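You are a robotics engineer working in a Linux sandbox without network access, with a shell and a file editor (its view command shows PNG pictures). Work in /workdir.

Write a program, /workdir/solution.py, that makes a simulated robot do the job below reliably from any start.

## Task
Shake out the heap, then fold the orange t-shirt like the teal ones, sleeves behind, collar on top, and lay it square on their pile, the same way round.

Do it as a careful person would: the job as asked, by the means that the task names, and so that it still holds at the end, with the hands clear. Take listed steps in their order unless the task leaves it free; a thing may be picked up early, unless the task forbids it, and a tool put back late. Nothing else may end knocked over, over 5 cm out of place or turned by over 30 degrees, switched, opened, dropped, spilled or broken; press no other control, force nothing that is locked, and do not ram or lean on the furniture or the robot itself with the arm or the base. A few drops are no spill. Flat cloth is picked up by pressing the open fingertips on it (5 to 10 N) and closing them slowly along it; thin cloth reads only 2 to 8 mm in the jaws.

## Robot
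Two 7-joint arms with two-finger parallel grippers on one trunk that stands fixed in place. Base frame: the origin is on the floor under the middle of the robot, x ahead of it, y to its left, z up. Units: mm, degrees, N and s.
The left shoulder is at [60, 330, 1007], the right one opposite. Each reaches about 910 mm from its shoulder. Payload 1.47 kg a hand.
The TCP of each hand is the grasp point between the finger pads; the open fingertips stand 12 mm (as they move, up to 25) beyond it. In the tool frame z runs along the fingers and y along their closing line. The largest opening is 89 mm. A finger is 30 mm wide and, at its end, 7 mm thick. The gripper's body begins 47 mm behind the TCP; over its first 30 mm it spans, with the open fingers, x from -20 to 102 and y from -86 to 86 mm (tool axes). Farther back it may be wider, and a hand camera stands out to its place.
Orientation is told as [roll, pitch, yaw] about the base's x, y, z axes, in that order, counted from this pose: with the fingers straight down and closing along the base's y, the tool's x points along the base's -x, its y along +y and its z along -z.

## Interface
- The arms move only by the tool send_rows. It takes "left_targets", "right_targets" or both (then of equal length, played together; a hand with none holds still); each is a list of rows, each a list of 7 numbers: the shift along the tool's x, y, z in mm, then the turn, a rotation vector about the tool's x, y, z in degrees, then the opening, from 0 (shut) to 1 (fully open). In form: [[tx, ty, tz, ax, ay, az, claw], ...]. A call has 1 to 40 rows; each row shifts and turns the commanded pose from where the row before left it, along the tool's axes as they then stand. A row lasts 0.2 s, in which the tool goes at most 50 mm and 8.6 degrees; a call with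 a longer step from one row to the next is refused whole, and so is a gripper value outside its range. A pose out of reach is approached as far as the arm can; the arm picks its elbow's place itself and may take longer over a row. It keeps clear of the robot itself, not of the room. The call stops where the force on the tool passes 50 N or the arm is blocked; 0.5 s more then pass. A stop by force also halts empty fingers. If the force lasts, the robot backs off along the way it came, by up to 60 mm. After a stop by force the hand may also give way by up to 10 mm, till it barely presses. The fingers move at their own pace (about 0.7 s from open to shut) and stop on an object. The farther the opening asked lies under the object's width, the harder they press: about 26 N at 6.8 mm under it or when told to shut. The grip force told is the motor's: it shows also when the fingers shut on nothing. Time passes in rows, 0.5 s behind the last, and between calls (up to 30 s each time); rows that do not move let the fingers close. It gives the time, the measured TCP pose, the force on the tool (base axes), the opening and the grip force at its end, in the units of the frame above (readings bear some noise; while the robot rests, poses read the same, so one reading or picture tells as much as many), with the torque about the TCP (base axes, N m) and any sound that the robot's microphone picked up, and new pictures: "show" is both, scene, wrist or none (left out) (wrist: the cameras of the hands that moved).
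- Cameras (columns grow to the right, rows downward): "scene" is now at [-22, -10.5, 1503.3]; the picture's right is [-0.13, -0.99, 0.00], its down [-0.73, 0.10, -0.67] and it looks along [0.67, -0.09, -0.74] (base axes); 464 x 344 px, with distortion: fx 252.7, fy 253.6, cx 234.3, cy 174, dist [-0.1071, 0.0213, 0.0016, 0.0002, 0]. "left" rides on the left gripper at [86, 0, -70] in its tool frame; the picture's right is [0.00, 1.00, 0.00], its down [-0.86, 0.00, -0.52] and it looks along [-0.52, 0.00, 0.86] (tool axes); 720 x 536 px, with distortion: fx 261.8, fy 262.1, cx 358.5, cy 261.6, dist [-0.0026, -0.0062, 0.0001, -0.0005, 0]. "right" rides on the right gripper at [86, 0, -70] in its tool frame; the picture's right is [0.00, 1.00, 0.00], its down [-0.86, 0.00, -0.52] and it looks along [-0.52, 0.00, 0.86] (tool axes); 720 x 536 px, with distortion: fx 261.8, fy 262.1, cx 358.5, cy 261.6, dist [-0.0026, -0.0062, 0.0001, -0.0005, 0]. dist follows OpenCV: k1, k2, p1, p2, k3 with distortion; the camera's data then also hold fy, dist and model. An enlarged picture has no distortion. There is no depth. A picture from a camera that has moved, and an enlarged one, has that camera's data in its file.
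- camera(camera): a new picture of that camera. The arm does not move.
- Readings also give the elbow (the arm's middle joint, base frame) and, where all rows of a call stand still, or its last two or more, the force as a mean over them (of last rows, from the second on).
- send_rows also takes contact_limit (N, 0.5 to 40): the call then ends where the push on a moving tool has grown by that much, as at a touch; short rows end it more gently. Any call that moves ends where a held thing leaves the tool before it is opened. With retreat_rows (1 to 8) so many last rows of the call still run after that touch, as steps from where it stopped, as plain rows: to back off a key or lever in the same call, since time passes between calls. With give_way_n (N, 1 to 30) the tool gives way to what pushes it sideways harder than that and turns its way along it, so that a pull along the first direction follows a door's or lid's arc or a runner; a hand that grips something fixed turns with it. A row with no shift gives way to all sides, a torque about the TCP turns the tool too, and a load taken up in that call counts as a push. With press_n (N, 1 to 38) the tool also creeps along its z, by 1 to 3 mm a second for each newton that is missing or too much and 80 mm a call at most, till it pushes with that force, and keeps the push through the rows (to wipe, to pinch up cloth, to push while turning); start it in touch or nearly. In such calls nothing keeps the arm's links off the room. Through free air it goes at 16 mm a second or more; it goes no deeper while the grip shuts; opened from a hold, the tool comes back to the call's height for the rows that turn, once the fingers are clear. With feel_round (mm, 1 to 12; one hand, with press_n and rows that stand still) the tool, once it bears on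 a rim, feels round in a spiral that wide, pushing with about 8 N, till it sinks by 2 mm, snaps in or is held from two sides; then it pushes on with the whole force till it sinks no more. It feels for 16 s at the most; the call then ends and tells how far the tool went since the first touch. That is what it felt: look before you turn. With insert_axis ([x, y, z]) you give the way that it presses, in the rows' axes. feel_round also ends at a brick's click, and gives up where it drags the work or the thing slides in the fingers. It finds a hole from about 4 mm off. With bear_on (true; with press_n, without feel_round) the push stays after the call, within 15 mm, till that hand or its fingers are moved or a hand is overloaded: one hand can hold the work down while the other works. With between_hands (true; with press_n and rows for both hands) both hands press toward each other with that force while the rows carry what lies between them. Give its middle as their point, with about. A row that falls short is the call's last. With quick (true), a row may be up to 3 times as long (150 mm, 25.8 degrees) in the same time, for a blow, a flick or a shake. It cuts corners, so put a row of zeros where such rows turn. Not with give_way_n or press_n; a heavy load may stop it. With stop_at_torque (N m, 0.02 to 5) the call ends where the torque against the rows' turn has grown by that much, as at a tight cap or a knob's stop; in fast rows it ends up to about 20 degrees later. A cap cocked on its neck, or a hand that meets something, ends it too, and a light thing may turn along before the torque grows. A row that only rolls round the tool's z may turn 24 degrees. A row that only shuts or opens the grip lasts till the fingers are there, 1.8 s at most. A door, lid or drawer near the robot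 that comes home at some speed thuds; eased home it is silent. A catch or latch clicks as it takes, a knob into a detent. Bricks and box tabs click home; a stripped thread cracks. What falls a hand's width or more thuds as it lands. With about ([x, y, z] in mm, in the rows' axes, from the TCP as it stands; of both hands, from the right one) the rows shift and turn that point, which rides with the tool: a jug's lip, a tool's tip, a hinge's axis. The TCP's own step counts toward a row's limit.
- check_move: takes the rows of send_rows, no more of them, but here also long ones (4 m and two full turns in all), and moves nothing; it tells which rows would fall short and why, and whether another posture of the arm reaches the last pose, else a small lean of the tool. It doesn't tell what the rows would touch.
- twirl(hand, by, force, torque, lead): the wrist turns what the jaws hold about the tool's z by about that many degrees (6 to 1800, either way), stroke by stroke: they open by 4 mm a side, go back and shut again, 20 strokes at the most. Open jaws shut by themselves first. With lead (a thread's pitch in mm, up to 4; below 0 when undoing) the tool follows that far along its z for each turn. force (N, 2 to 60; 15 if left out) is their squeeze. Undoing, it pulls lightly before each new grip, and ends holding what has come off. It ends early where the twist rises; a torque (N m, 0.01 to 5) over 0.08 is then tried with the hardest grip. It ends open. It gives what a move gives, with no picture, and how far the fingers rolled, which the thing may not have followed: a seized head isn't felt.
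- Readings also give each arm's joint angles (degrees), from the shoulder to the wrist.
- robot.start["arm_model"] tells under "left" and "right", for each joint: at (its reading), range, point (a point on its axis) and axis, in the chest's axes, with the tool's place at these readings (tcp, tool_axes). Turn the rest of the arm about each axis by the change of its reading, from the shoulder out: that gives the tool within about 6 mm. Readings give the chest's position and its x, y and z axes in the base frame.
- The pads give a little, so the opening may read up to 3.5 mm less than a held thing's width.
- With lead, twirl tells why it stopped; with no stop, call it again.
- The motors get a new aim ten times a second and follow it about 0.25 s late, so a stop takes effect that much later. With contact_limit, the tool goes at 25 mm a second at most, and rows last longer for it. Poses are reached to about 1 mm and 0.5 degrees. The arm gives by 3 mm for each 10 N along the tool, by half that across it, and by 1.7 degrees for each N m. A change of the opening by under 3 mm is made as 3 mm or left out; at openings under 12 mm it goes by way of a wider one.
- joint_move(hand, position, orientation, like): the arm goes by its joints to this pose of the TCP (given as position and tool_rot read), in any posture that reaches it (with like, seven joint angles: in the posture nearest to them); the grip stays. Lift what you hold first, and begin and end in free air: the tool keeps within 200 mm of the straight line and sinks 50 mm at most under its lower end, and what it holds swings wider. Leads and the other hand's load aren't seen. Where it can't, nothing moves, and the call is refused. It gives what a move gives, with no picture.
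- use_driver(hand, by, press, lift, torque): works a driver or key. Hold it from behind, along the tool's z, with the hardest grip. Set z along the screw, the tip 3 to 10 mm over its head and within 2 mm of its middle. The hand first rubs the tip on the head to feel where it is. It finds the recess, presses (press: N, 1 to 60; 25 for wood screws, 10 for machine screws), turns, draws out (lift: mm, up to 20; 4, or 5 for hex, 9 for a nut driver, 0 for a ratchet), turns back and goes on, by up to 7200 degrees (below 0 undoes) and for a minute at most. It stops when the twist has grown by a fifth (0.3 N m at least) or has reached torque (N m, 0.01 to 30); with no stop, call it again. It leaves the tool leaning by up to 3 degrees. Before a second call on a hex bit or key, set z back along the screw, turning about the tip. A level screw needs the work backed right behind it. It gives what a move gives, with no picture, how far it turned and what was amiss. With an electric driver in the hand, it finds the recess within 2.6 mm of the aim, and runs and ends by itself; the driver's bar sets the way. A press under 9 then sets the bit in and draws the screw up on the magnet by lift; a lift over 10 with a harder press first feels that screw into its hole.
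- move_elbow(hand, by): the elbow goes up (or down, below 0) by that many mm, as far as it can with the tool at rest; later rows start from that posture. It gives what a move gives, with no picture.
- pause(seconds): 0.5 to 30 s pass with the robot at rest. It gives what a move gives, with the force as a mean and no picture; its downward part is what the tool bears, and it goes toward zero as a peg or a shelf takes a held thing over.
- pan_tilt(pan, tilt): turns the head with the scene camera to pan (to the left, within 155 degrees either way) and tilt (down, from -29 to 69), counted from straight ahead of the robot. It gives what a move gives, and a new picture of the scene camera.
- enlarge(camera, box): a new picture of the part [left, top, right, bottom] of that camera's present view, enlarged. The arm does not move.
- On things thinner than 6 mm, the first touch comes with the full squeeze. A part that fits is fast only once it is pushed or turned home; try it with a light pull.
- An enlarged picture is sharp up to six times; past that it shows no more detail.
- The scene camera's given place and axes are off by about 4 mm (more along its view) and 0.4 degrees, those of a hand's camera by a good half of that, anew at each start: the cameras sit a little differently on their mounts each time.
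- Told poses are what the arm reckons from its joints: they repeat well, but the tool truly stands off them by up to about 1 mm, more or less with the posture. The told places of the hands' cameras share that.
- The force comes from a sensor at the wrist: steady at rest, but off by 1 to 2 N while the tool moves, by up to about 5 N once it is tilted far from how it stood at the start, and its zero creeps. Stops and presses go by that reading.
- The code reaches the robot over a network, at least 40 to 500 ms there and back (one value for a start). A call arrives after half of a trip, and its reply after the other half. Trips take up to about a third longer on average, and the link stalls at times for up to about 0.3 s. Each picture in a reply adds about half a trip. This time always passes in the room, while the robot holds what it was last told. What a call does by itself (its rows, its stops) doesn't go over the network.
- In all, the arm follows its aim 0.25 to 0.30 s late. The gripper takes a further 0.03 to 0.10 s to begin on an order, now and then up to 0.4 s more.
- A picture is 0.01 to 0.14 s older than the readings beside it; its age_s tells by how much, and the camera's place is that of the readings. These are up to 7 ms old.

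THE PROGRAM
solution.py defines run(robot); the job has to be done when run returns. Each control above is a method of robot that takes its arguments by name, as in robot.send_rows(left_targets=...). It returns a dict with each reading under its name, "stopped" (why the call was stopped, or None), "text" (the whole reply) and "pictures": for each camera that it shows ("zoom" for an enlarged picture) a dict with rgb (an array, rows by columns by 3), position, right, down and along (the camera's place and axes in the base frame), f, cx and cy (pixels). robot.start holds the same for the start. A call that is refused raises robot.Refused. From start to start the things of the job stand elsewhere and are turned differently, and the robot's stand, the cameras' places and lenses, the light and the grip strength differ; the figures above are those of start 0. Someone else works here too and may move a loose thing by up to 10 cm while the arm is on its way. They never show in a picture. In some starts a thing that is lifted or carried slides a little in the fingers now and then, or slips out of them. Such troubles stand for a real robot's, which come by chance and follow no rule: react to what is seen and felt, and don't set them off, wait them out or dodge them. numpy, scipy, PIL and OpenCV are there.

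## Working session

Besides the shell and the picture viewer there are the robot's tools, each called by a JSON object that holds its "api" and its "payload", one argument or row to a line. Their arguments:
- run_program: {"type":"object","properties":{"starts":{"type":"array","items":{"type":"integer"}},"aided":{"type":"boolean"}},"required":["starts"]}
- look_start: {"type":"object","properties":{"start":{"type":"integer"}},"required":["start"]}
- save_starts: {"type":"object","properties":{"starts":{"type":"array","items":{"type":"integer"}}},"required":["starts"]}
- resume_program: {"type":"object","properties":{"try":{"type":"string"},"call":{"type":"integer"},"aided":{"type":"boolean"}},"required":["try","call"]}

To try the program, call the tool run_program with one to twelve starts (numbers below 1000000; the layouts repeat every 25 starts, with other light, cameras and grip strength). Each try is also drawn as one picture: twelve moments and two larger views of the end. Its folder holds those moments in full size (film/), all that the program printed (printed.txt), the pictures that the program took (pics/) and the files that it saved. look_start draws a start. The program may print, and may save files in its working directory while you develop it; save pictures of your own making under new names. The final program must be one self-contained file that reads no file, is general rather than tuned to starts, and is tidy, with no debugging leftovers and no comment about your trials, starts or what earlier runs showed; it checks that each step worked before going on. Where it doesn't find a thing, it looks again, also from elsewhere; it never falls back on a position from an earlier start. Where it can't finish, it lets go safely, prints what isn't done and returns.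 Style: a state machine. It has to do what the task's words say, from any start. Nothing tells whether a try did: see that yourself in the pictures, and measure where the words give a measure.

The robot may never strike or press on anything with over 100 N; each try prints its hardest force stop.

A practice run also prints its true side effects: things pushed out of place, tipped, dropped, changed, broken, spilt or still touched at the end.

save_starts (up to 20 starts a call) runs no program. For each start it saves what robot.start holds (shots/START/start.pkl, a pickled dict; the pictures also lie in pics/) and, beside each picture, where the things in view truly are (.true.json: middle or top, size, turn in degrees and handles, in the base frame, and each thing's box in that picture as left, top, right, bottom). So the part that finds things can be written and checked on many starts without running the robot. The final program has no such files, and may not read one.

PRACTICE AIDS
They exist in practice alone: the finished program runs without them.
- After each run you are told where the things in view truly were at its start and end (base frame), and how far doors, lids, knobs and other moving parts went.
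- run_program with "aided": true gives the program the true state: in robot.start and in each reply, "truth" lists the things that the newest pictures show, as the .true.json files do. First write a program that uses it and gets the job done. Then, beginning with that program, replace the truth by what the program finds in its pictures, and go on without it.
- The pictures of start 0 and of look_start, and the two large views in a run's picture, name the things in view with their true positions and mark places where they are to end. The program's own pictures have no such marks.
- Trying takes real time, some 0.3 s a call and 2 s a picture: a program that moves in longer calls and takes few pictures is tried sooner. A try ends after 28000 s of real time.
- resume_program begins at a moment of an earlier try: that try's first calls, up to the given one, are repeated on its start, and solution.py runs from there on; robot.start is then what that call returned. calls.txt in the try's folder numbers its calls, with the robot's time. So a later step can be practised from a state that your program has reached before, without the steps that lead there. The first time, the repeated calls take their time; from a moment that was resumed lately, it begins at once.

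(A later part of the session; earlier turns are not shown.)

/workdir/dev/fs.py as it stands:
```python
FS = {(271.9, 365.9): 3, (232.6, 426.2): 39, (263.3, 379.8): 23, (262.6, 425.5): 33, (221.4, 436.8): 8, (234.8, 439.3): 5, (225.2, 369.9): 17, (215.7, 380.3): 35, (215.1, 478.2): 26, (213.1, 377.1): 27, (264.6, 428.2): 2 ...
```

```bash
cd /workdir/dev; ls; cat build.sh; cat v18.py; wc -l core.py; sed -n 1,330p core.py
```

```text
build.sh
cam.py
core.py
core_011.py
core_013.py
core_015.py
core_016.py
core_017.py
core_018.py
dbg.py
e1.py
e2.py
e3.py
e4.py
e5.py
e6.py
ed.py
fk.py
fs.py
hem.py
hem2.py
hmap.py
ik.py
lib0.py
lib1.py
lib2.py
lib3.py
mkfs.py
mock.py
mock2.py
show.py
v0.py
v10.py
v11.py
v12.py
v14.py
v16.py
v17.py
v18.py
#!/bin/sh
cd /workdir; cat dev/core.py dev/fs.py dev/$1.py dev/dbg.py > solution.py; python3 -m py_compile solution.py && echo built
LIMIT = 700; TRUST = False
VARS = {'all': dict(fail_first=True, stereo=False)}
1123 core.py
"""Shake out the orange t-shirt, fold it like the teal ones and lay it on their pile.

The cloth is limp, so every step holds it taut between both hands:
  shake_out  lifts the heap by two far ends, shakes it and draws it out on the table
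  spread     does the same by the hem corners: the shirt then lies front up, collar away
  tuck       lifts one side along its fold line and lays it back with the sleeve behind
  stack      lifts the strip at its middle, so that it hangs in half, and lays it on the pile
A look from above follows each step and decides the next. Units: mm, degrees, base frame.
"""
from collections import Counter, namedtuple

import cv2
import numpy as np
from scipy import ndimage
from scipy.spatial.distance import cdist
from scipy.spatial.transform import Rotation

# The robot.
SIDE = {'left': 1, 'right': -1}
OTHER = {'left': 'right', 'right': 'left'}
POSTURE = [10, 18, 2, 100, 0, 60, 12]   # joint angles of a parked arm
SHOULDER = {hand: np.array([60.0, 330.0 * side, 1007.0]) for hand, side in SIDE.items()}
TIP = 25.0              # fingertips beyond the TCP
HAND_LENGTH = 272.0     # wrist joint to fingertips
WRIST_OFFSET = 76.0
ARM_LENGTH = 630.0      # shoulder to wrist joint, nearly straight
FULL_REACH = 908.0      # shoulder to fingertips, with some freedom left to turn the hand
FARTHEST_PINCH = 870
EMPTY = 0.7             # shut jaws read less than this without cloth
HAND_BODY = np.array([(x, y, -72) for x in (-20, 20) for y in range(-72, 73, 36)]      # in tool axes: knuckles,
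                     + [(x, y, -72) for x in (60, 102) for y in (-25, 0, 25)]           # camera
                     + [(x, y, -45) for x in (-15, 15) for y in (-42, 42)])             # and finger links
CRAMPED = 385.0         # a wrist nearer to its shoulder drops the elbow

# The shirt.
BODY_WIDTH = 320.0
HEM_GRIP = 295.0        # between the hands, when they hold the hem's corners
SLEEVE_GRIP = 372.0     # at least this much, when they hold both sleeves
HANG_LENGTH = 410.0     # from the pinched hem down to the collar
PRINT_RADIUS = 54.0
PRINT_TO_COLLAR = 165.0
PRINT_TO_HEM = 265.0

# The handling.
PRESS = 7.0             # newtons on the cloth while pinching
PARK_HEIGHT = 180.0
LANE = 9.0              # y of the shirt's middle line, if nothing is in the way
HANG_X = 620.0
HANG_HEIGHT = 460.0
HEM_X = 450.0           # the hem is let go as near to here as the table's edge allows
FAR_END = 770.0         # what is drawn out reaches about to here
HEM_BITE = 6.0
TAUT = 1.8
SHAKES = 1
HEM_LEAN = 10.0
HEM_SWEEP = 32.0
RIGHT_LIMIT = -240.0    # low hands stay this side of it
IN_LINE = 180.0         # hands this far apart in x can pinch one behind the other
ABREAST = 230.0         # or this far apart in y, side by side
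FOLD_INSETS = ((14, 17), (10, 10))      # folds settle outside their pinches: first and second, at hem and shoulder
TUCK_CLAW = 0.35
NEAR_LEAN = 37.0
TUCK_PATH = ((10, 22, 9, 15), (62, 69, 18, 30), (122, 130, 18, 30), (122, 130, 18, 30), (60, 62, 18, 22),
             (18, 40, 18, 20), (-8, 20, 14, 16), (-18, 7, 6, 10))       # inward, up, pull, step
TUCK_SWEEP = 20.0
STACK_CLAW = 0.6
STACK_PRESS = 8.0
STACK_BITE = 19.0
STACK_INSET = 11.0
STACK_LEAN = 8.0
STACK_ROLL = 20.0
STACK_EXTRA = 10.0
STACK_PULL = 6.0
STACK_SHORT = 15.0      # the hanging packet reaches this far beyond the leaning fingers
SINK = 9.0
LAY_LEAN = 35.0
MOST_OVERHANG = 15.0
MOST_SHORTFALL = 21.0
MOST_NUDGE = 45.0       # the pile's side is never pushed farther than this

# Top views cover this part of the room, at one pixel a millimetre.
CORNER = np.array([330, -560])
EXTENT = (700, 1180)

MOST_TRIES = {'survey': 4, 'sight_pile': 10, 'shake_out': 30, 'spread': 24, 'tuck': 24, 'nudge': 6, 'stack': 8, 'inspect': 4,
              'fetch': 8, 'recover': 24}


class Trouble(Exception):
    """A step did not go as planned."""


# ---------------------------------------------------------------------------- poses

def unit(angle):
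    return np.array([np.cos(np.radians(angle)), np.sin(np.radians(angle))])


def bearing(vector):
    return float(np.degrees(np.arctan2(vector[1], vector[0])))


def across(vector):
    return np.array([-vector[1], vector[0]])


def wrapped(angle, low=-180.0, period=360.0):
    return (angle - low) % period + low


def pose(xy, z, lean=(0, 0), spin=0.0, claw=0.0):
    """Fingertip place, lean of the fingers from straight down, spin and opening.

    At spin 0 the jaws close along y and the hand's camera is on the far side.
    """
    return np.array([xy[0], xy[1], z, lean[0], lean[1], spin, claw], float)


def shifted(p, by=(0, 0), up=0.0, lean=(0, 0), claw=None):
    return pose(p[:2] + by, p[2] + up, p[3:5] + lean, p[5], p[6] if claw is None else claw)


def axes(p):
    turn = Rotation.from_rotvec([p[4], -p[3], 0], degrees=True) * Rotation.from_euler('z', p[5], degrees=True)
    return turn.as_matrix() @ np.diag([1.0, -1, -1])


def backed_off(p, up):
    """The pose, drawn back along the fingers till it is higher by `up`."""
    along = axes(p)[:, 2]
    return shifted(p, up * along[:2] / along[2], up)


def angle_between(a, b):
    return np.degrees(Rotation.from_matrix(a.T @ b).magnitude())


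def clearance(p, claw=None):
    """Height of the fingertips' middle above their lowest corner."""
    tool = axes(p)
    return 15 * abs(tool[2, 0]) + (44.5 * (p[6] if claw is None else claw) + 7) * abs(tool[2, 1])


def arm_span(hand, p):
    """Distance from shoulder to wrist that a pose needs."""
    along = axes(p)[:, 2]
    wrist = p[:3] - HAND_LENGTH * along - SHOULDER[hand]
    ahead = wrist @ along
    return np.hypot(ahead, np.sqrt(max(wrist @ wrist - ahead ** 2, 0)) - WRIST_OFFSET)


def first_in_reach(hand, poses, limit=ARM_LENGTH):
    nearest = None
    for p in poses:
        span = arm_span(hand, p)
        if span <= limit:
            return p
        if nearest is None or span < nearest[0]:
            nearest = span, p
    return nearest[1]


def in_reach(hand, p, way=None, limit=ARM_LENGTH):
    """The pose, with the fingers leaning outward as far as the arm needs."""
    if way is None:
        way = unit(0.6 * bearing(p[:2] - SHOULDER[hand][:2]))
    return first_in_reach(hand, (shifted(p, lean=k * way) for k in range(80)), limit)


def pointing(hand, tip, along, line):
    """A pose with the fingers as near to `along`, and the pinched pleat to `line`, as reach allows."""
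    outward = (tip - SHOULDER[hand]) / np.linalg.norm(tip - SHOULDER[hand])

    def blend(share):
        way = (1 - share) * along + share * outward
        lean = unit(bearing(way)) * np.degrees(np.arctan2(np.hypot(way[0], way[1]), -way[2]))
        tool = axes(pose(tip, tip[2], lean))
        return pose(tip, tip[2], lean, bearing([line @ tool[:, 0], -line @ tool[:, 1]]))

    return first_in_reach(hand, map(blend, np.arange(0, 1, 0.02)))


def touching(hand, xy, z, spin, claw, lean=(0, 0)):
    """The pose in which both open fingertips rest on a level surface, either side of xy."""
    way = unit(spin) * np.sign(unit(spin) @ (xy - SHOULDER[hand][:2]))
    p = in_reach(hand, pose(xy, z + 45, lean, spin, claw), way, ARM_LENGTH - 8)
    tool = axes(p)
    p[:2] += 13 * tool[:2, 0] * np.clip(tool[2, 0] * 4, -1, 1)
    p = in_reach(hand, p, way)
    p[2] = z + clearance(p)
    return p


def abreast(centre, half, z, spins, angle=90.0, lean=(0, 0)):
    """Poses of both hands, `half` either side of a centre; the left one lies toward `angle`."""
    return {hand: in_reach(hand, pose(centre + side * half * unit(angle), z, lean, spins[hand] + angle - 90),
                           limit=ARM_LENGTH - 18)
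            for hand, side in SIDE.items()}


# ---------------------------------------------------------------------------- vision

def project(picture, places):
    """Pixel columns and rows of places in the room; negative where the lens does not reach."""
    offset = np.float32(places) - np.float32(picture['position'])
    depth = np.maximum(offset @ np.float32(picture['along']), 1)
    x, y = (offset @ np.float32(picture[axis]) / depth for axis in ('right', 'down'))
    k1, k2, p1, p2, k3 = map(float, picture.get('dist', [0] * 5))
    r = np.minimum(x * x + y * y, 3.5)
    gain = 1 + r * (k1 + r * (k2 + r * k3))
    column = picture['f'] * (x * gain + 2 * p1 * x * y + p2 * (r + 2 * x * x)) + picture['cx']
    row = picture.get('fy', picture['f']) * (y * gain + p1 * (r + 2 * y * y) + 2 * p2 * x * y) + picture['cy']
    return np.float32(np.where(r < 3.5, column, -9)), np.float32(np.where(r < 3.5, row, -9))


def redraw(pictures, places):
    """Colours of a grid of places; later pictures cover earlier ones, the unseen stays black."""
    rgb = np.zeros(places.shape, np.uint8)
    for picture in pictures:
        column, row = project(picture, places)
        height, width = picture['rgb'].shape[:2]
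        seen = (column > 1) & (column < width - 2) & (row > 1) & (row < height - 2)
        rgb[seen] = cv2.remap(np.ascontiguousarray(picture['rgb']), column, row, cv2.INTER_LINEAR)[seen]
    return rgb


def hues(rgb):
    """Log ratios of red to green and of green to blue, which shade hardly changes."""
    level = np.log(cv2.GaussianBlur(np.float32(rgb), (0, 0), 1.2) + 4)
    return level[..., 0] - level[..., 1], level[..., 1] - level[..., 2]


def detail(rgb):
    level = np.log(np.float32(rgb).sum(2) + 12)
    return cv2.GaussianBlur(level, (0, 0), 1.1) - cv2.GaussianBlur(level, (0, 0), 4)


def disc(radius):
    return cv2.getStructuringElement(cv2.MORPH_ELLIPSE, (2 * radius + 1,) * 2)


def opened(mask, radius):
    return cv2.morphologyEx(np.uint8(mask), cv2.MORPH_OPEN, disc(radius)) > 0


def eroded(mask, radius):
    return cv2.erode(np.uint8(mask), disc(radius)) > 0


def largest_patch(mask, gap):
    mask = cv2.morphologyEx(np.uint8(opened(mask, 2)), cv2.MORPH_CLOSE, disc(gap))
    count, labels, stats, _ = cv2.connectedComponentsWithStats(mask)
    if count < 2:
        return mask > 0
    return ndimage.binary_fill_holes(labels == 1 + np.argmax(stats[1:, cv2.CC_STAT_AREA]))


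def points(mask):
    return np.argwhere(mask) + np.float64(CORNER)


def outline(mask):
    contours = cv2.findContours(np.uint8(mask), cv2.RETR_EXTERNAL, cv2.CHAIN_APPROX_NONE)[0]
    return max(contours, key=len)[:, 0, ::-1] + np.float64(CORNER)


def rim_of(mask):
    """The smoothed outline in steps of 2 mm, and its inward normals."""
    rim = ndimage.gaussian_filter1d(outline(mask), 3, axis=0, mode='wrap')
    way = np.r_[0, np.cumsum(np.linalg.norm(np.diff(rim, axis=0), axis=1))]
    rim = np.stack([np.interp(np.arange(0, way[-1], 2), way, column) for column in rim.T], 1)
    heading = ndimage.gaussian_filter1d(rim, 5, axis=0, order=1, mode='wrap')
    return rim, across(heading.T).T / np.linalg.norm(heading, axis=1)[:, None]


def values_at(image, xy):
    """Values of a top view at an array of places."""
    index = np.float32(np.asarray(xy) - CORNER)
    return ndimage.map_coordinates(np.float32(image), np.moveaxis(index, -1, 0), order=1)


class View:
    """Pictures of one camera as seen from straight above a level plane, with masks by colour."""

    def __init__(self, pictures, z, gap=7):
        x, y = np.indices(EXTENT) + CORNER[:, None, None]
        self.z = z
        self.rgb = redraw(pictures, np.dstack([x, y, np.full(EXTENT, z)]))
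        red, yellow = hues(self.rgb)
        lit = self.rgb.max(2) > 28
        brown = lit & (red > 0.05) & (red < 0.55) & (yellow > 0.15)
        if brown.sum() < 2000:
            raise Trouble('the table is not in view')
        self.wood_red = np.median(red[brown])
        red, yellow = red - self.wood_red, yellow - np.median(yellow[brown])
        self.orange = lit & (red > 0.22) & (yellow > -0.1)
        self.teal = lit & (red < -0.55)
        self.wood = lit & (abs(red) < 0.15) & (abs(yellow) < 0.18)
        self.grey = lit & (yellow < -0.18) & ~self.teal
        self.shirt = largest_patch(self.orange, gap)
        self.print = largest_patch(self.shirt & lit & ~self.orange, 6)


class Frame(namedtuple('Frame', 'origin along')):
    """Coordinates on the table: u runs along a shirt toward its collar, v to the left of that."""

    def at(self, u, v):
        return self.origin + np.multiply.outer(u, self.along) + np.multiply.outer(v, across(self.along))

    def sample(self, mask, us, vs):
        return values_at(mask, self.at(*np.meshgrid(us, vs, indexing='ij')))

    def sides(self, mask, us):
        """Lowest and highest v of the mask at each u."""
        vs = np.arange(-280.0, 281)
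        return self.limits(self.sample(mask, us, vs) > 0.5, vs)

    def ends(self, mask, vs):
        """Lowest and highest u of the mask at each v."""
        us = np.arange(-350.0, 501)
        return self.limits(self.sample(mask, us, vs).T > 0.5, us)

    @staticmethod
    def limits(lines, steps):
        hit = lines.any(1)
        return np.where(hit, steps[lines.argmax(1)], 0), np.where(hit, steps[::-1][lines[:, ::-1].argmax(1)], 0)

    def centred(self, mask, us):
        """The frame, moved onto the line midway between the mask's sides."""
        low, high = self.sides(mask, us)
```

```bash
cd /workdir/dev; sed -n 330,720p core.py
```

```text
        low, high = self.sides(mask, us)
        even = abs(high - low - np.median(high - low)) < 10
        if even.sum() < 8:
            return self
        slope, offset = np.polyfit(us[even], (low + high)[even] / 2, 1)
        return Frame(self.at(0, offset), unit(bearing(self.along) + np.degrees(np.arctan(slope))))


Pile = namedtuple('Pile', 'frame length width')
Hem = namedtuple('Hem', 'corners inward')
HemGuess = namedtuple('HemGuess', 'middle inward tries')
Hanging = namedtuple('Hanging', 'depth middle print_seen')


def surface_height(first, second, mask, heights):
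    """The height at which the masked texture of a top view agrees best between two pictures."""
    xy = points(mask)
    xy = xy[::len(xy) // 20000 + 1]
    if len(xy) < 1000:
        raise Trouble('too little is in view to tell its height')
    textures = [(picture, np.clip(detail(picture['rgb']), -0.06, 0.06)) for picture in (first, second)]

    def agreement(z):
        places = np.c_[xy, np.full(len(xy), z)][None]
        a, b = (cv2.remap(texture, *project(picture, places), cv2.INTER_LINEAR)[0] for picture, texture in textures)
        return a @ b / np.sqrt((a @ a) * (b @ b) + 1e-9)

    return float(max(heights, key=agreement))


def find_pile(view, collar_way=None):
    """The teal pile. Its collar shows as the strongest texture, unless its rough way is given."""
    mask = largest_patch(view.teal, 4)
    if mask.sum() < 15000:
        return None
    centre, _, angle = cv2.minAreaRect(np.float32(outline(mask)))
    if collar_way is None:
        inner = eroded(mask, 12)
        texture = cv2.GaussianBlur(abs(detail(view.rgb)) * inner, (0, 0), 4)
        collar_way = points(texture > np.percentile(texture[inner], 90)).mean(0) - centre
    along = max((unit(angle + 90 * k) for k in range(4)), key=lambda way: way @ collar_way)
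    us = np.arange(-80.0, 71, 5)
    frame = Frame(np.array(centre), along).centred(mask, us)
    low, high = frame.sides(mask, us)
    near, far = frame.ends(mask, np.arange(-70.0, 71, 2))
    near, far = np.median(near), far.max()
    return Pile(Frame(frame.at((near + far) / 2, 0), frame.along), far - near, np.percentile(high - low, 80))


def find_hem(view, expected):
    """Places to pinch at the ends of a straight edge that a single stitch line runs along; else None."""
    rim, inward = rim_of(view.shirt)
    depths = np.arange(-2.0, 30)
    level = values_at(np.log(np.float32(view.rgb).sum(2) + 12), rim + depths[:, None, None] * inward)
    level = ndimage.gaussian_filter(level, (0.6, 2.5), mode=('nearest', 'wrap'))
    dip = np.min([np.roll(level, k, 0) for k in (-6, -5, -4, -3, 3, 4)], 0) - level
    weight = np.interp(depths, (3, 4, 9, 19, 23), (0, 0.5, 1, 1, 0))
    stitch = (np.clip((dip - 0.03) / 0.05, 0, 1) * weight[:, None]).max(0)
    before, after = rim - np.roll(rim, 9, 0), np.roll(rim, -9, 0) - rim
    bend = wrapped(np.degrees(np.arctan2(*after.T[::-1]) - np.arctan2(*before.T[::-1])))
    corner = np.clip(bend / 75, -0.3, 1) + bend / 2000
    total = np.cumsum(np.r_[0, np.tile(stitch - np.maximum(-bend - 20, 0) / 6, 2)])
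    first, count = np.meshgrid(np.arange(len(rim)), np.arange(120, 171), indexing='ij')
    last = (first + count) % len(rim)
    chord = np.linalg.norm(rim[last] - rim[first], axis=2)
    score = ((total[first + count] - total[first]) / 155 + 0.2 * (corner[first] + corner[last])
             - 1.5 * (1 - chord / (2 * count)) - np.maximum(chord - BODY_WIDTH + 4, 0) / 100)
    if expected is not None:
        score += 0.35 * (np.linalg.norm((rim[first] + rim[last]) / 2 - expected, axis=2) < 55)
    best = np.unravel_index(score.argmax(), score.shape)
    if score[best] < 0.78:
        return None
    first, last = first[best], last[best]
    way = unit(bearing(across(rim[last] - rim[first])))
    return Hem([rim[index % len(rim)] + HEM_BITE * way for index in (first + 8, last - 8)], way)


def find_front(view, along, folded_width):
    """The middle line of a shirt lying front up, roughly `along`, with its origin at the print; else None."""
    if view.print.sum() < 0.7 * np.pi * PRINT_RADIUS ** 2:
        return None
    centre = points(view.print).mean(0)
    frame = Frame(centre, along)
    vs, us = np.arange(25.0, 71), np.arange(-230.0, -110, 10)
    for _ in range(3):
        necks = []
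        for side in (1, -1):
            far = frame.ends(view.shirt, side * vs)[1]
            necks.append(frame.at(far.max(), side * vs[far > far.max() - 2].mean()))
        collar, waist = np.mean(necks, 0), centre
        if abs(np.linalg.norm(collar - centre) - PRINT_TO_COLLAR) > 25:
            return None
        edges = np.median(frame.sides(view.shirt, us), axis=1)
        if edges[1] - edges[0] > 0.7 * folded_width:
            halves = np.where(abs(edges) > (BODY_WIDTH + folded_width) / 4, BODY_WIDTH, folded_width) / 2
            waist = frame.at(us.mean(), np.mean(edges - halves * (-1, 1)))
        along = unit(bearing(collar - waist))
        frame = Frame(collar + along * ((centre - collar) @ along), along)
    return frame


def find_ends(view, allowed, side):
    """Places to pinch at the outline's two farthest points, or at its far point and one side's near corner."""
    rim = outline(view.shirt)[::2]
    rim = rim[values_at(allowed, rim) > 0.5]
    if len(rim) < 10:
        raise Trouble('no edge of the shirt can be reached')
    if side is None:
        distances = cdist(rim, rim)
        ends = rim[list(np.unravel_index(distances.argmax(), distances.shape))]
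    else:
        far = rim[rim[:, 0].argmax()]
        side = side or np.sign(rim[:, 1].min() + rim[:, 1].max() - 2 * far[1])
        ends = far, rim[(rim @ (-0.6, side)).argmax()]
    cloth = points(view.shirt)
    return [cloth[np.linalg.norm(cloth - end, axis=1) < 32].mean(0) for end in ends]


def find_hanging(picture, table, hands):
    """What the head sees of the shirt below the hands, whose middle is given."""
    below, y = np.mgrid[0:int(hands[2] - table):2, -300:300:2]
    places = np.dstack([np.full(y.shape, hands[0] + 10), hands[1] + y, hands[2] - below])
    orange = hues(redraw([picture], places))[0] - View([picture], table).wood_red > 0.33
    cloth = largest_patch(orange, 2)
    if cloth.sum() < 3000:
        raise Trouble('no shirt hangs from the hands')
    body = cloth & (below > 120)
    front = (cloth & ~orange)[np.hypot(below - PRINT_TO_HEM + 15, y) < PRINT_RADIUS + 30]
    return Hanging(np.percentile(below[cloth], 99), y[body].mean() if body.any() else 0.0, front.mean() > 0.1)


# ---------------------------------------------------------------------------- motion

class Arms:
    """Moves the hands through poses and keeps watch on what they hold."""

    def __init__(self, robot):
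        self.robot = robot
        self.reading = robot.start
        self.aim = {}
        self.pinched = {}       # hand: the pose in which it shut, till it opens again
        self.holding = set()    # those of them that have cloth

    def rotation(self, hand):
        turn = Rotation.from_euler('xyz', self.reading[hand + '_tool_rot'], degrees=True)
        return turn.as_matrix() @ np.diag([-1.0, 1, -1])

    def tip(self, hand):
        return self.reading[hand + '_position'] + TIP * self.rotation(hand)[:, 2]

    def poses(self, hands=SIDE):
        return {hand: np.r_[self.tip(hand), self.aim[hand][3:]] for hand in hands}

    def half_gap(self):
        return np.linalg.norm(self.tip('left') - self.tip('right')) / 2

    def park(self, z, hands=SIDE):
        """Takes the arms by their joints into the posture that every step starts from, elbows up and in."""
        places = {hand: np.array([600.0, 220 * SIDE[hand], z]) for hand in hands}
        waiting = sorted(hands, key=lambda hand: -np.linalg.norm(places[hand] - self.tip(OTHER[hand])))
        for hand in waiting:
            try:
                self.reading = self.robot.joint_move(hand=hand, position=list(places[hand] + (0, 0, TIP)),
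                                                     orientation=[0, 0, 180], like=POSTURE)
            except self.robot.Refused:
                if waiting.count(hand) > 1:
                    raise
                waiting.append(hand)
                continue
            self.aim[hand] = pose(places[hand], z, claw=0.4)
            if self.reading['stopped']:
                raise Trouble(self.reading['stopped'])

    def plan(self, legs):
        """Cuts legs into rows of poses. A leg maps hands to poses and may name a 'step' or 'rows'."""
        current = self.poses([hand for hand in SIDE if any(hand in leg for leg in legs)])
        path = []
        for leg in legs:
            goal = {hand: in_reach(hand, leg[hand]) if hand in leg else p for hand, p in current.items()}
            count = leg.get('rows', 1)
            for hand in goal:
                change = goal[hand] - current[hand]
                lean, spin = np.hypot(change[3], change[4]), abs(change[5])
                length = np.linalg.norm(change[:3]) + TIP * np.radians(lean)
                turn = 1.03 * np.hypot(lean, spin) + 0.3 * min(lean, spin)
                count = max(count, int(np.ceil(length / leg.get('step', 48))), int(np.ceil(turn / 8.3)))
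            for share in np.arange(1, count + 1) / count:
                path.append({hand: in_reach(hand, p + share * (goal[hand] - p), limit=ARM_LENGTH + 6)
                             for hand, p in current.items()})
            current = goal
        return path

    def rows(self, hand, poses, speed):
        place, tool = np.array(self.reading[hand + '_position'], float), self.rotation(hand)
        if angle_between(tool, axes(self.aim[hand])) < 1:
            tool = axes(self.aim[hand])
        rows = []
        for p in poses:
            shift = tool.T @ (p[:3] - TIP * axes(p)[:, 2] - place)
            turn = Rotation.from_matrix(tool.T @ axes(p)).as_rotvec(degrees=True)
            shift *= min(1, 49.8 * speed / (np.linalg.norm(shift) + 1e-9))
            turn *= min(1, 8.55 * speed / (np.linalg.norm(turn) + 1e-9))
            rows.append([*map(float, shift), *map(float, turn), float(np.clip(p[6], 0, 1))])
            place, tool = place + tool @ shift, tool @ Rotation.from_rotvec(turn, degrees=True).as_matrix()
        return rows

    def miss(self, row):
        return max(np.linalg.norm(p[:3] - self.tip(hand)) + 2 * angle_between(self.rotation(hand), axes(p))
                   for hand, p in row.items())

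    def move(self, *legs, show='none', **options):
        """Plays the legs; a row that falls short is skipped, a few times. Returns the pictures."""
        path = self.plan(legs)
        for _ in range(5 + len(path) // 40):
            part = path[:40]
            targets = {hand + '_targets': self.rows(hand, [row[hand] for row in part], 3 if 'quick' in options else 1)
                       for hand in part[0]}
            self.reading = self.robot.send_rows(**targets, show=show, **options)
            misses = [self.miss(row) for row in part]
            last = len(part) - 1 if misses[-1] < 12 and not self.reading['stopped'] else int(np.argmin(misses))
            self.aim.update(part[last])
            path = path[last + 1:]
            self.check_grips()
            if self.reading['stopped'] and 'contact_limit' not in options:
                raise Trouble(self.reading['stopped'])
            if self.reading['stopped'] or not path:
                return self.reading['pictures']
        raise Trouble('the arms cannot go that way')

    def check_grips(self):
        empty = {hand for hand in self.holding if self.reading[hand + '_opening'] < EMPTY}
        self.holding -= empty
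        if empty:
            raise Trouble('no cloth in the %s hand' % ' and '.join(sorted(empty)))

    def press(self, poses, force):
        """Lets the fingertips sink from these poses till they press with that force."""
        resting = {hand: self.reading[hand + '_ft_force'][2] for hand in poses}
        for _ in range(8):
            rows = {hand + '_targets': [[0, 0, 0, 0, 0, 0, float(p[6])]] * 3 for hand, p in poses.items()}
            self.reading = self.robot.send_rows(**rows, press_n=force)
            if self.reading['stopped']:
                raise Trouble(self.reading['stopped'])
            if all(self.reading[hand + '_ft_force'][2] > min(resting[hand], 0) + 0.4 * force for hand in poses):
                return
        raise Trouble('the fingers found nothing to press on')

    def pinch(self, grips, drifts, press):
        """Presses the open fingertips on the cloth and closes them, drifting along the closing line."""
        self.move(*({hand: backed_off(p, up) for hand, p in grips.items()} | {'rows': rows}
                    for up, rows in ((20, 1), (8, 2))))
        self.press(grips, press)
        rows = {}
        for hand, p in grips.items():
            claws = np.linspace(p[6], 0, round(p[6] / 0.075) + 1)[1:]
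            step = axes(p).T @ np.r_[drifts[hand], 0] / len(claws)
            rows[hand + '_targets'] = [[*map(float, step), 0, 0, 0, float(claw)] for claw in claws]
            self.aim[hand] = shifted(p, claw=0)
        self.reading = self.robot.send_rows(**rows, press_n=press)
        self.pinched.update(self.poses(grips))
        self.holding.update(grips)
        self.check_grips()

    def release(self, sweep, claw=0.3, sink=0.0):
        """Opens the shut hands and strokes the pinched edge down along `sweep` before they rise."""
        poses, self.pinched, self.holding = self.poses(self.pinched), {}, set()
        way = unit(bearing(sweep))
        self.move(*({hand: shifted(p, by, up, claw=claw) for hand, p in poses.items()} | pace
                    for by, up, pace in ((5 * way, 2, {'rows': 3}), (0.4 * sweep, 3 - sink, {'step': 10}),
                                         (sweep, 3 - sink, {'step': 10}), (sweep, 90, {}))))


# ---------------------------------------------------------------------------- the job

class Job:
    """The state machine: each state is a method that returns the next one."""

    def __init__(self, robot):
        self.robot = robot
        self.arms = Arms(robot)
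        self.tries = Counter()
        self.table = min(robot.start[hand + '_position'][2] for hand in SIDE) - 290    # until it is measured
        self.edge = self.lane = self.obstacles = self.bare = None
        self.pile = self.pile_top = None
        self.nudged = 0.0
        self.view = self.hem = self.front = self.side = None
        self.smooth = False         # spread, and not disturbed since
        self.mishaps = 0            # steps in a row that went wrong
        self.shakes = 0             # shake-outs since the hem was last held
        self.fresh_side = None      # where the end lies that hung lowest the time before
        self.hem_guess = None       # set while the hem's ends can be trusted to be its corners
        self.tucks = Counter()
        self.missing = 'the shirt is not shaken out, folded or on the pile'

    def run(self):
        state = self.survey
        while state:
            name = state.__name__
            self.tries[name] += 1
            if self.tries[name] > MOST_TRIES.get(name, np.inf):
                state = self.give_up
                continue
            try:
                state = state()
            except (Trouble, self.robot.Refused) as trouble:
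                print('%s: %s' % (name, trouble))
                self.mishaps += 1
                state = self.recover if self.pile else self.survey

    # -- states

    def survey(self):
        """Finds the table and the pile, from two viewpoints."""
        self.arms.park(self.table + 215)
        overview = self.overview(aside=90 * (self.tries['survey'] - 1))
        rough = View(overview, self.table)
        teal = largest_patch(rough.teal, 4)
        if teal.sum() < 15000:
            raise Trouble('the teal pile is not in view')
        closeup = self.closeup(0.92 * points(teal).mean(0) + 0.08 * overview[0]['position'][:2])
        bare = eroded(rough.wood & View(closeup, self.table).wood, 15)
        self.table = surface_height(overview[0], closeup[0], bare, self.table + np.arange(-100, 100, 2))
        self.feel_table(View(overview, self.table))
        top = eroded(largest_patch(View(closeup, self.table + 40).teal, 4), 12)
        self.pile_top = surface_height(overview[0], closeup[0], top, self.table + np.arange(5, 150)) + 4
        self.view = View(overview, self.table + 3)
        ground = opened(self.view.wood | self.view.shirt, 8)[:, -150 - CORNER[1]:150 - CORNER[1]]
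        self.edge = float(np.median(ground.argmax(0)) + CORNER[0])
        self.bare = eroded(self.view.wood, 6)
        self.pile = find_pile(View(closeup, self.pile_top - 15))
        if not self.pile:
            raise Trouble('the teal pile is not in view')
        return self.look

    def sight_pile(self):
        """Finds the pile again after it has moved."""
        self.view = View(self.overview(), self.table + 3)
        teal = points(largest_patch(self.view.teal, 4))
        pile = len(teal) and find_pile(View(self.closeup(teal.mean(0)), self.pile_top - 15), self.pile.frame.along)
        if not pile:
            raise Trouble('the teal pile is not in view')
        self.pile, self.bare = pile, eroded(self.view.wood, 6)
        return self.look

    def look(self):
        """Looks at the shirt from above and chooses what it needs next."""
        self.arms.park(self.table + PARK_HEIGHT)
        for aside in (0, 200, -120):
            self.view = View(self.overview(aside), self.table + 3)
            if self.view.shirt.sum() > 8000:
                break
        else:
            print('The orange shirt is nowhere on the table.')
            return self.give_up
        self.map_obstacles()
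        x, y = points(self.view.shirt).mean(0)
        if self.mishaps >= 3 or not self.edge + 70 < x < FARTHEST_PINCH - 40 or abs(y) > 180:
            return self.fetch
        if (self.view.teal & self.bare).sum() > 1200:
            return self.sight_pile
        self.front = find_front(self.view, unit(0), self.pile.width)
        if self.smooth and self.front and self.lies_ready():
            return self.choose_fold()
        self.smooth = False
        self.tucks.clear()
        guess = self.hem_guess
        self.hem = guess and guess.tries and find_hem(self.view, guess.middle)
        if self.hem and self.hem.inward @ guess.inward > 0.85 and np.max(self.hem.corners, 0)[0] < FARTHEST_PINCH - 35:
            return self.spread
        return self.shake_out

    def shake_out(self):
        """Takes two ends, shakes the shirt and draws it out; once they are the sleeves, the hem shows."""
        ends = find_ends(self.view, self.pinchable(), self.fresh_side)
        ends = dict(zip(SIDE, sorted(ends, key=lambda end: -end[1])))
        self.take_ends(ends)
        spins = dict.fromkeys(SIDE, 0)
        half, hanging = self.lift_and_shake(spins)
        self.shakes += 1
        self.missing = 'the shirt is shaken out, but not folded or on the pile'
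        self.draw_out(half, spins, hanging)
        self.fresh_side = SIDE[max(ends, key=lambda hand: ends[hand][0])]
        if self.shakes > 4 or (2 * half > SLEEVE_GRIP and 0.6 < hanging.depth / HANG_LENGTH < 0.93):
            self.hem_guess = HemGuess(None, unit(180), 3)
        return self.look

    def spread(self):
        """Hangs the shirt from its hem corners and lays it flat, or turns it if its front faces the robot."""
        corners, inward = np.maximum(self.hem.corners, (self.edge + 12, -np.inf)), self.hem.inward
        right, left = sorted(corners, key=lambda corner: -corner[0] if inward[1] > 0.7 else corner[1])
        spin = wrapped(bearing(inward) + 90, -60, 180)
```

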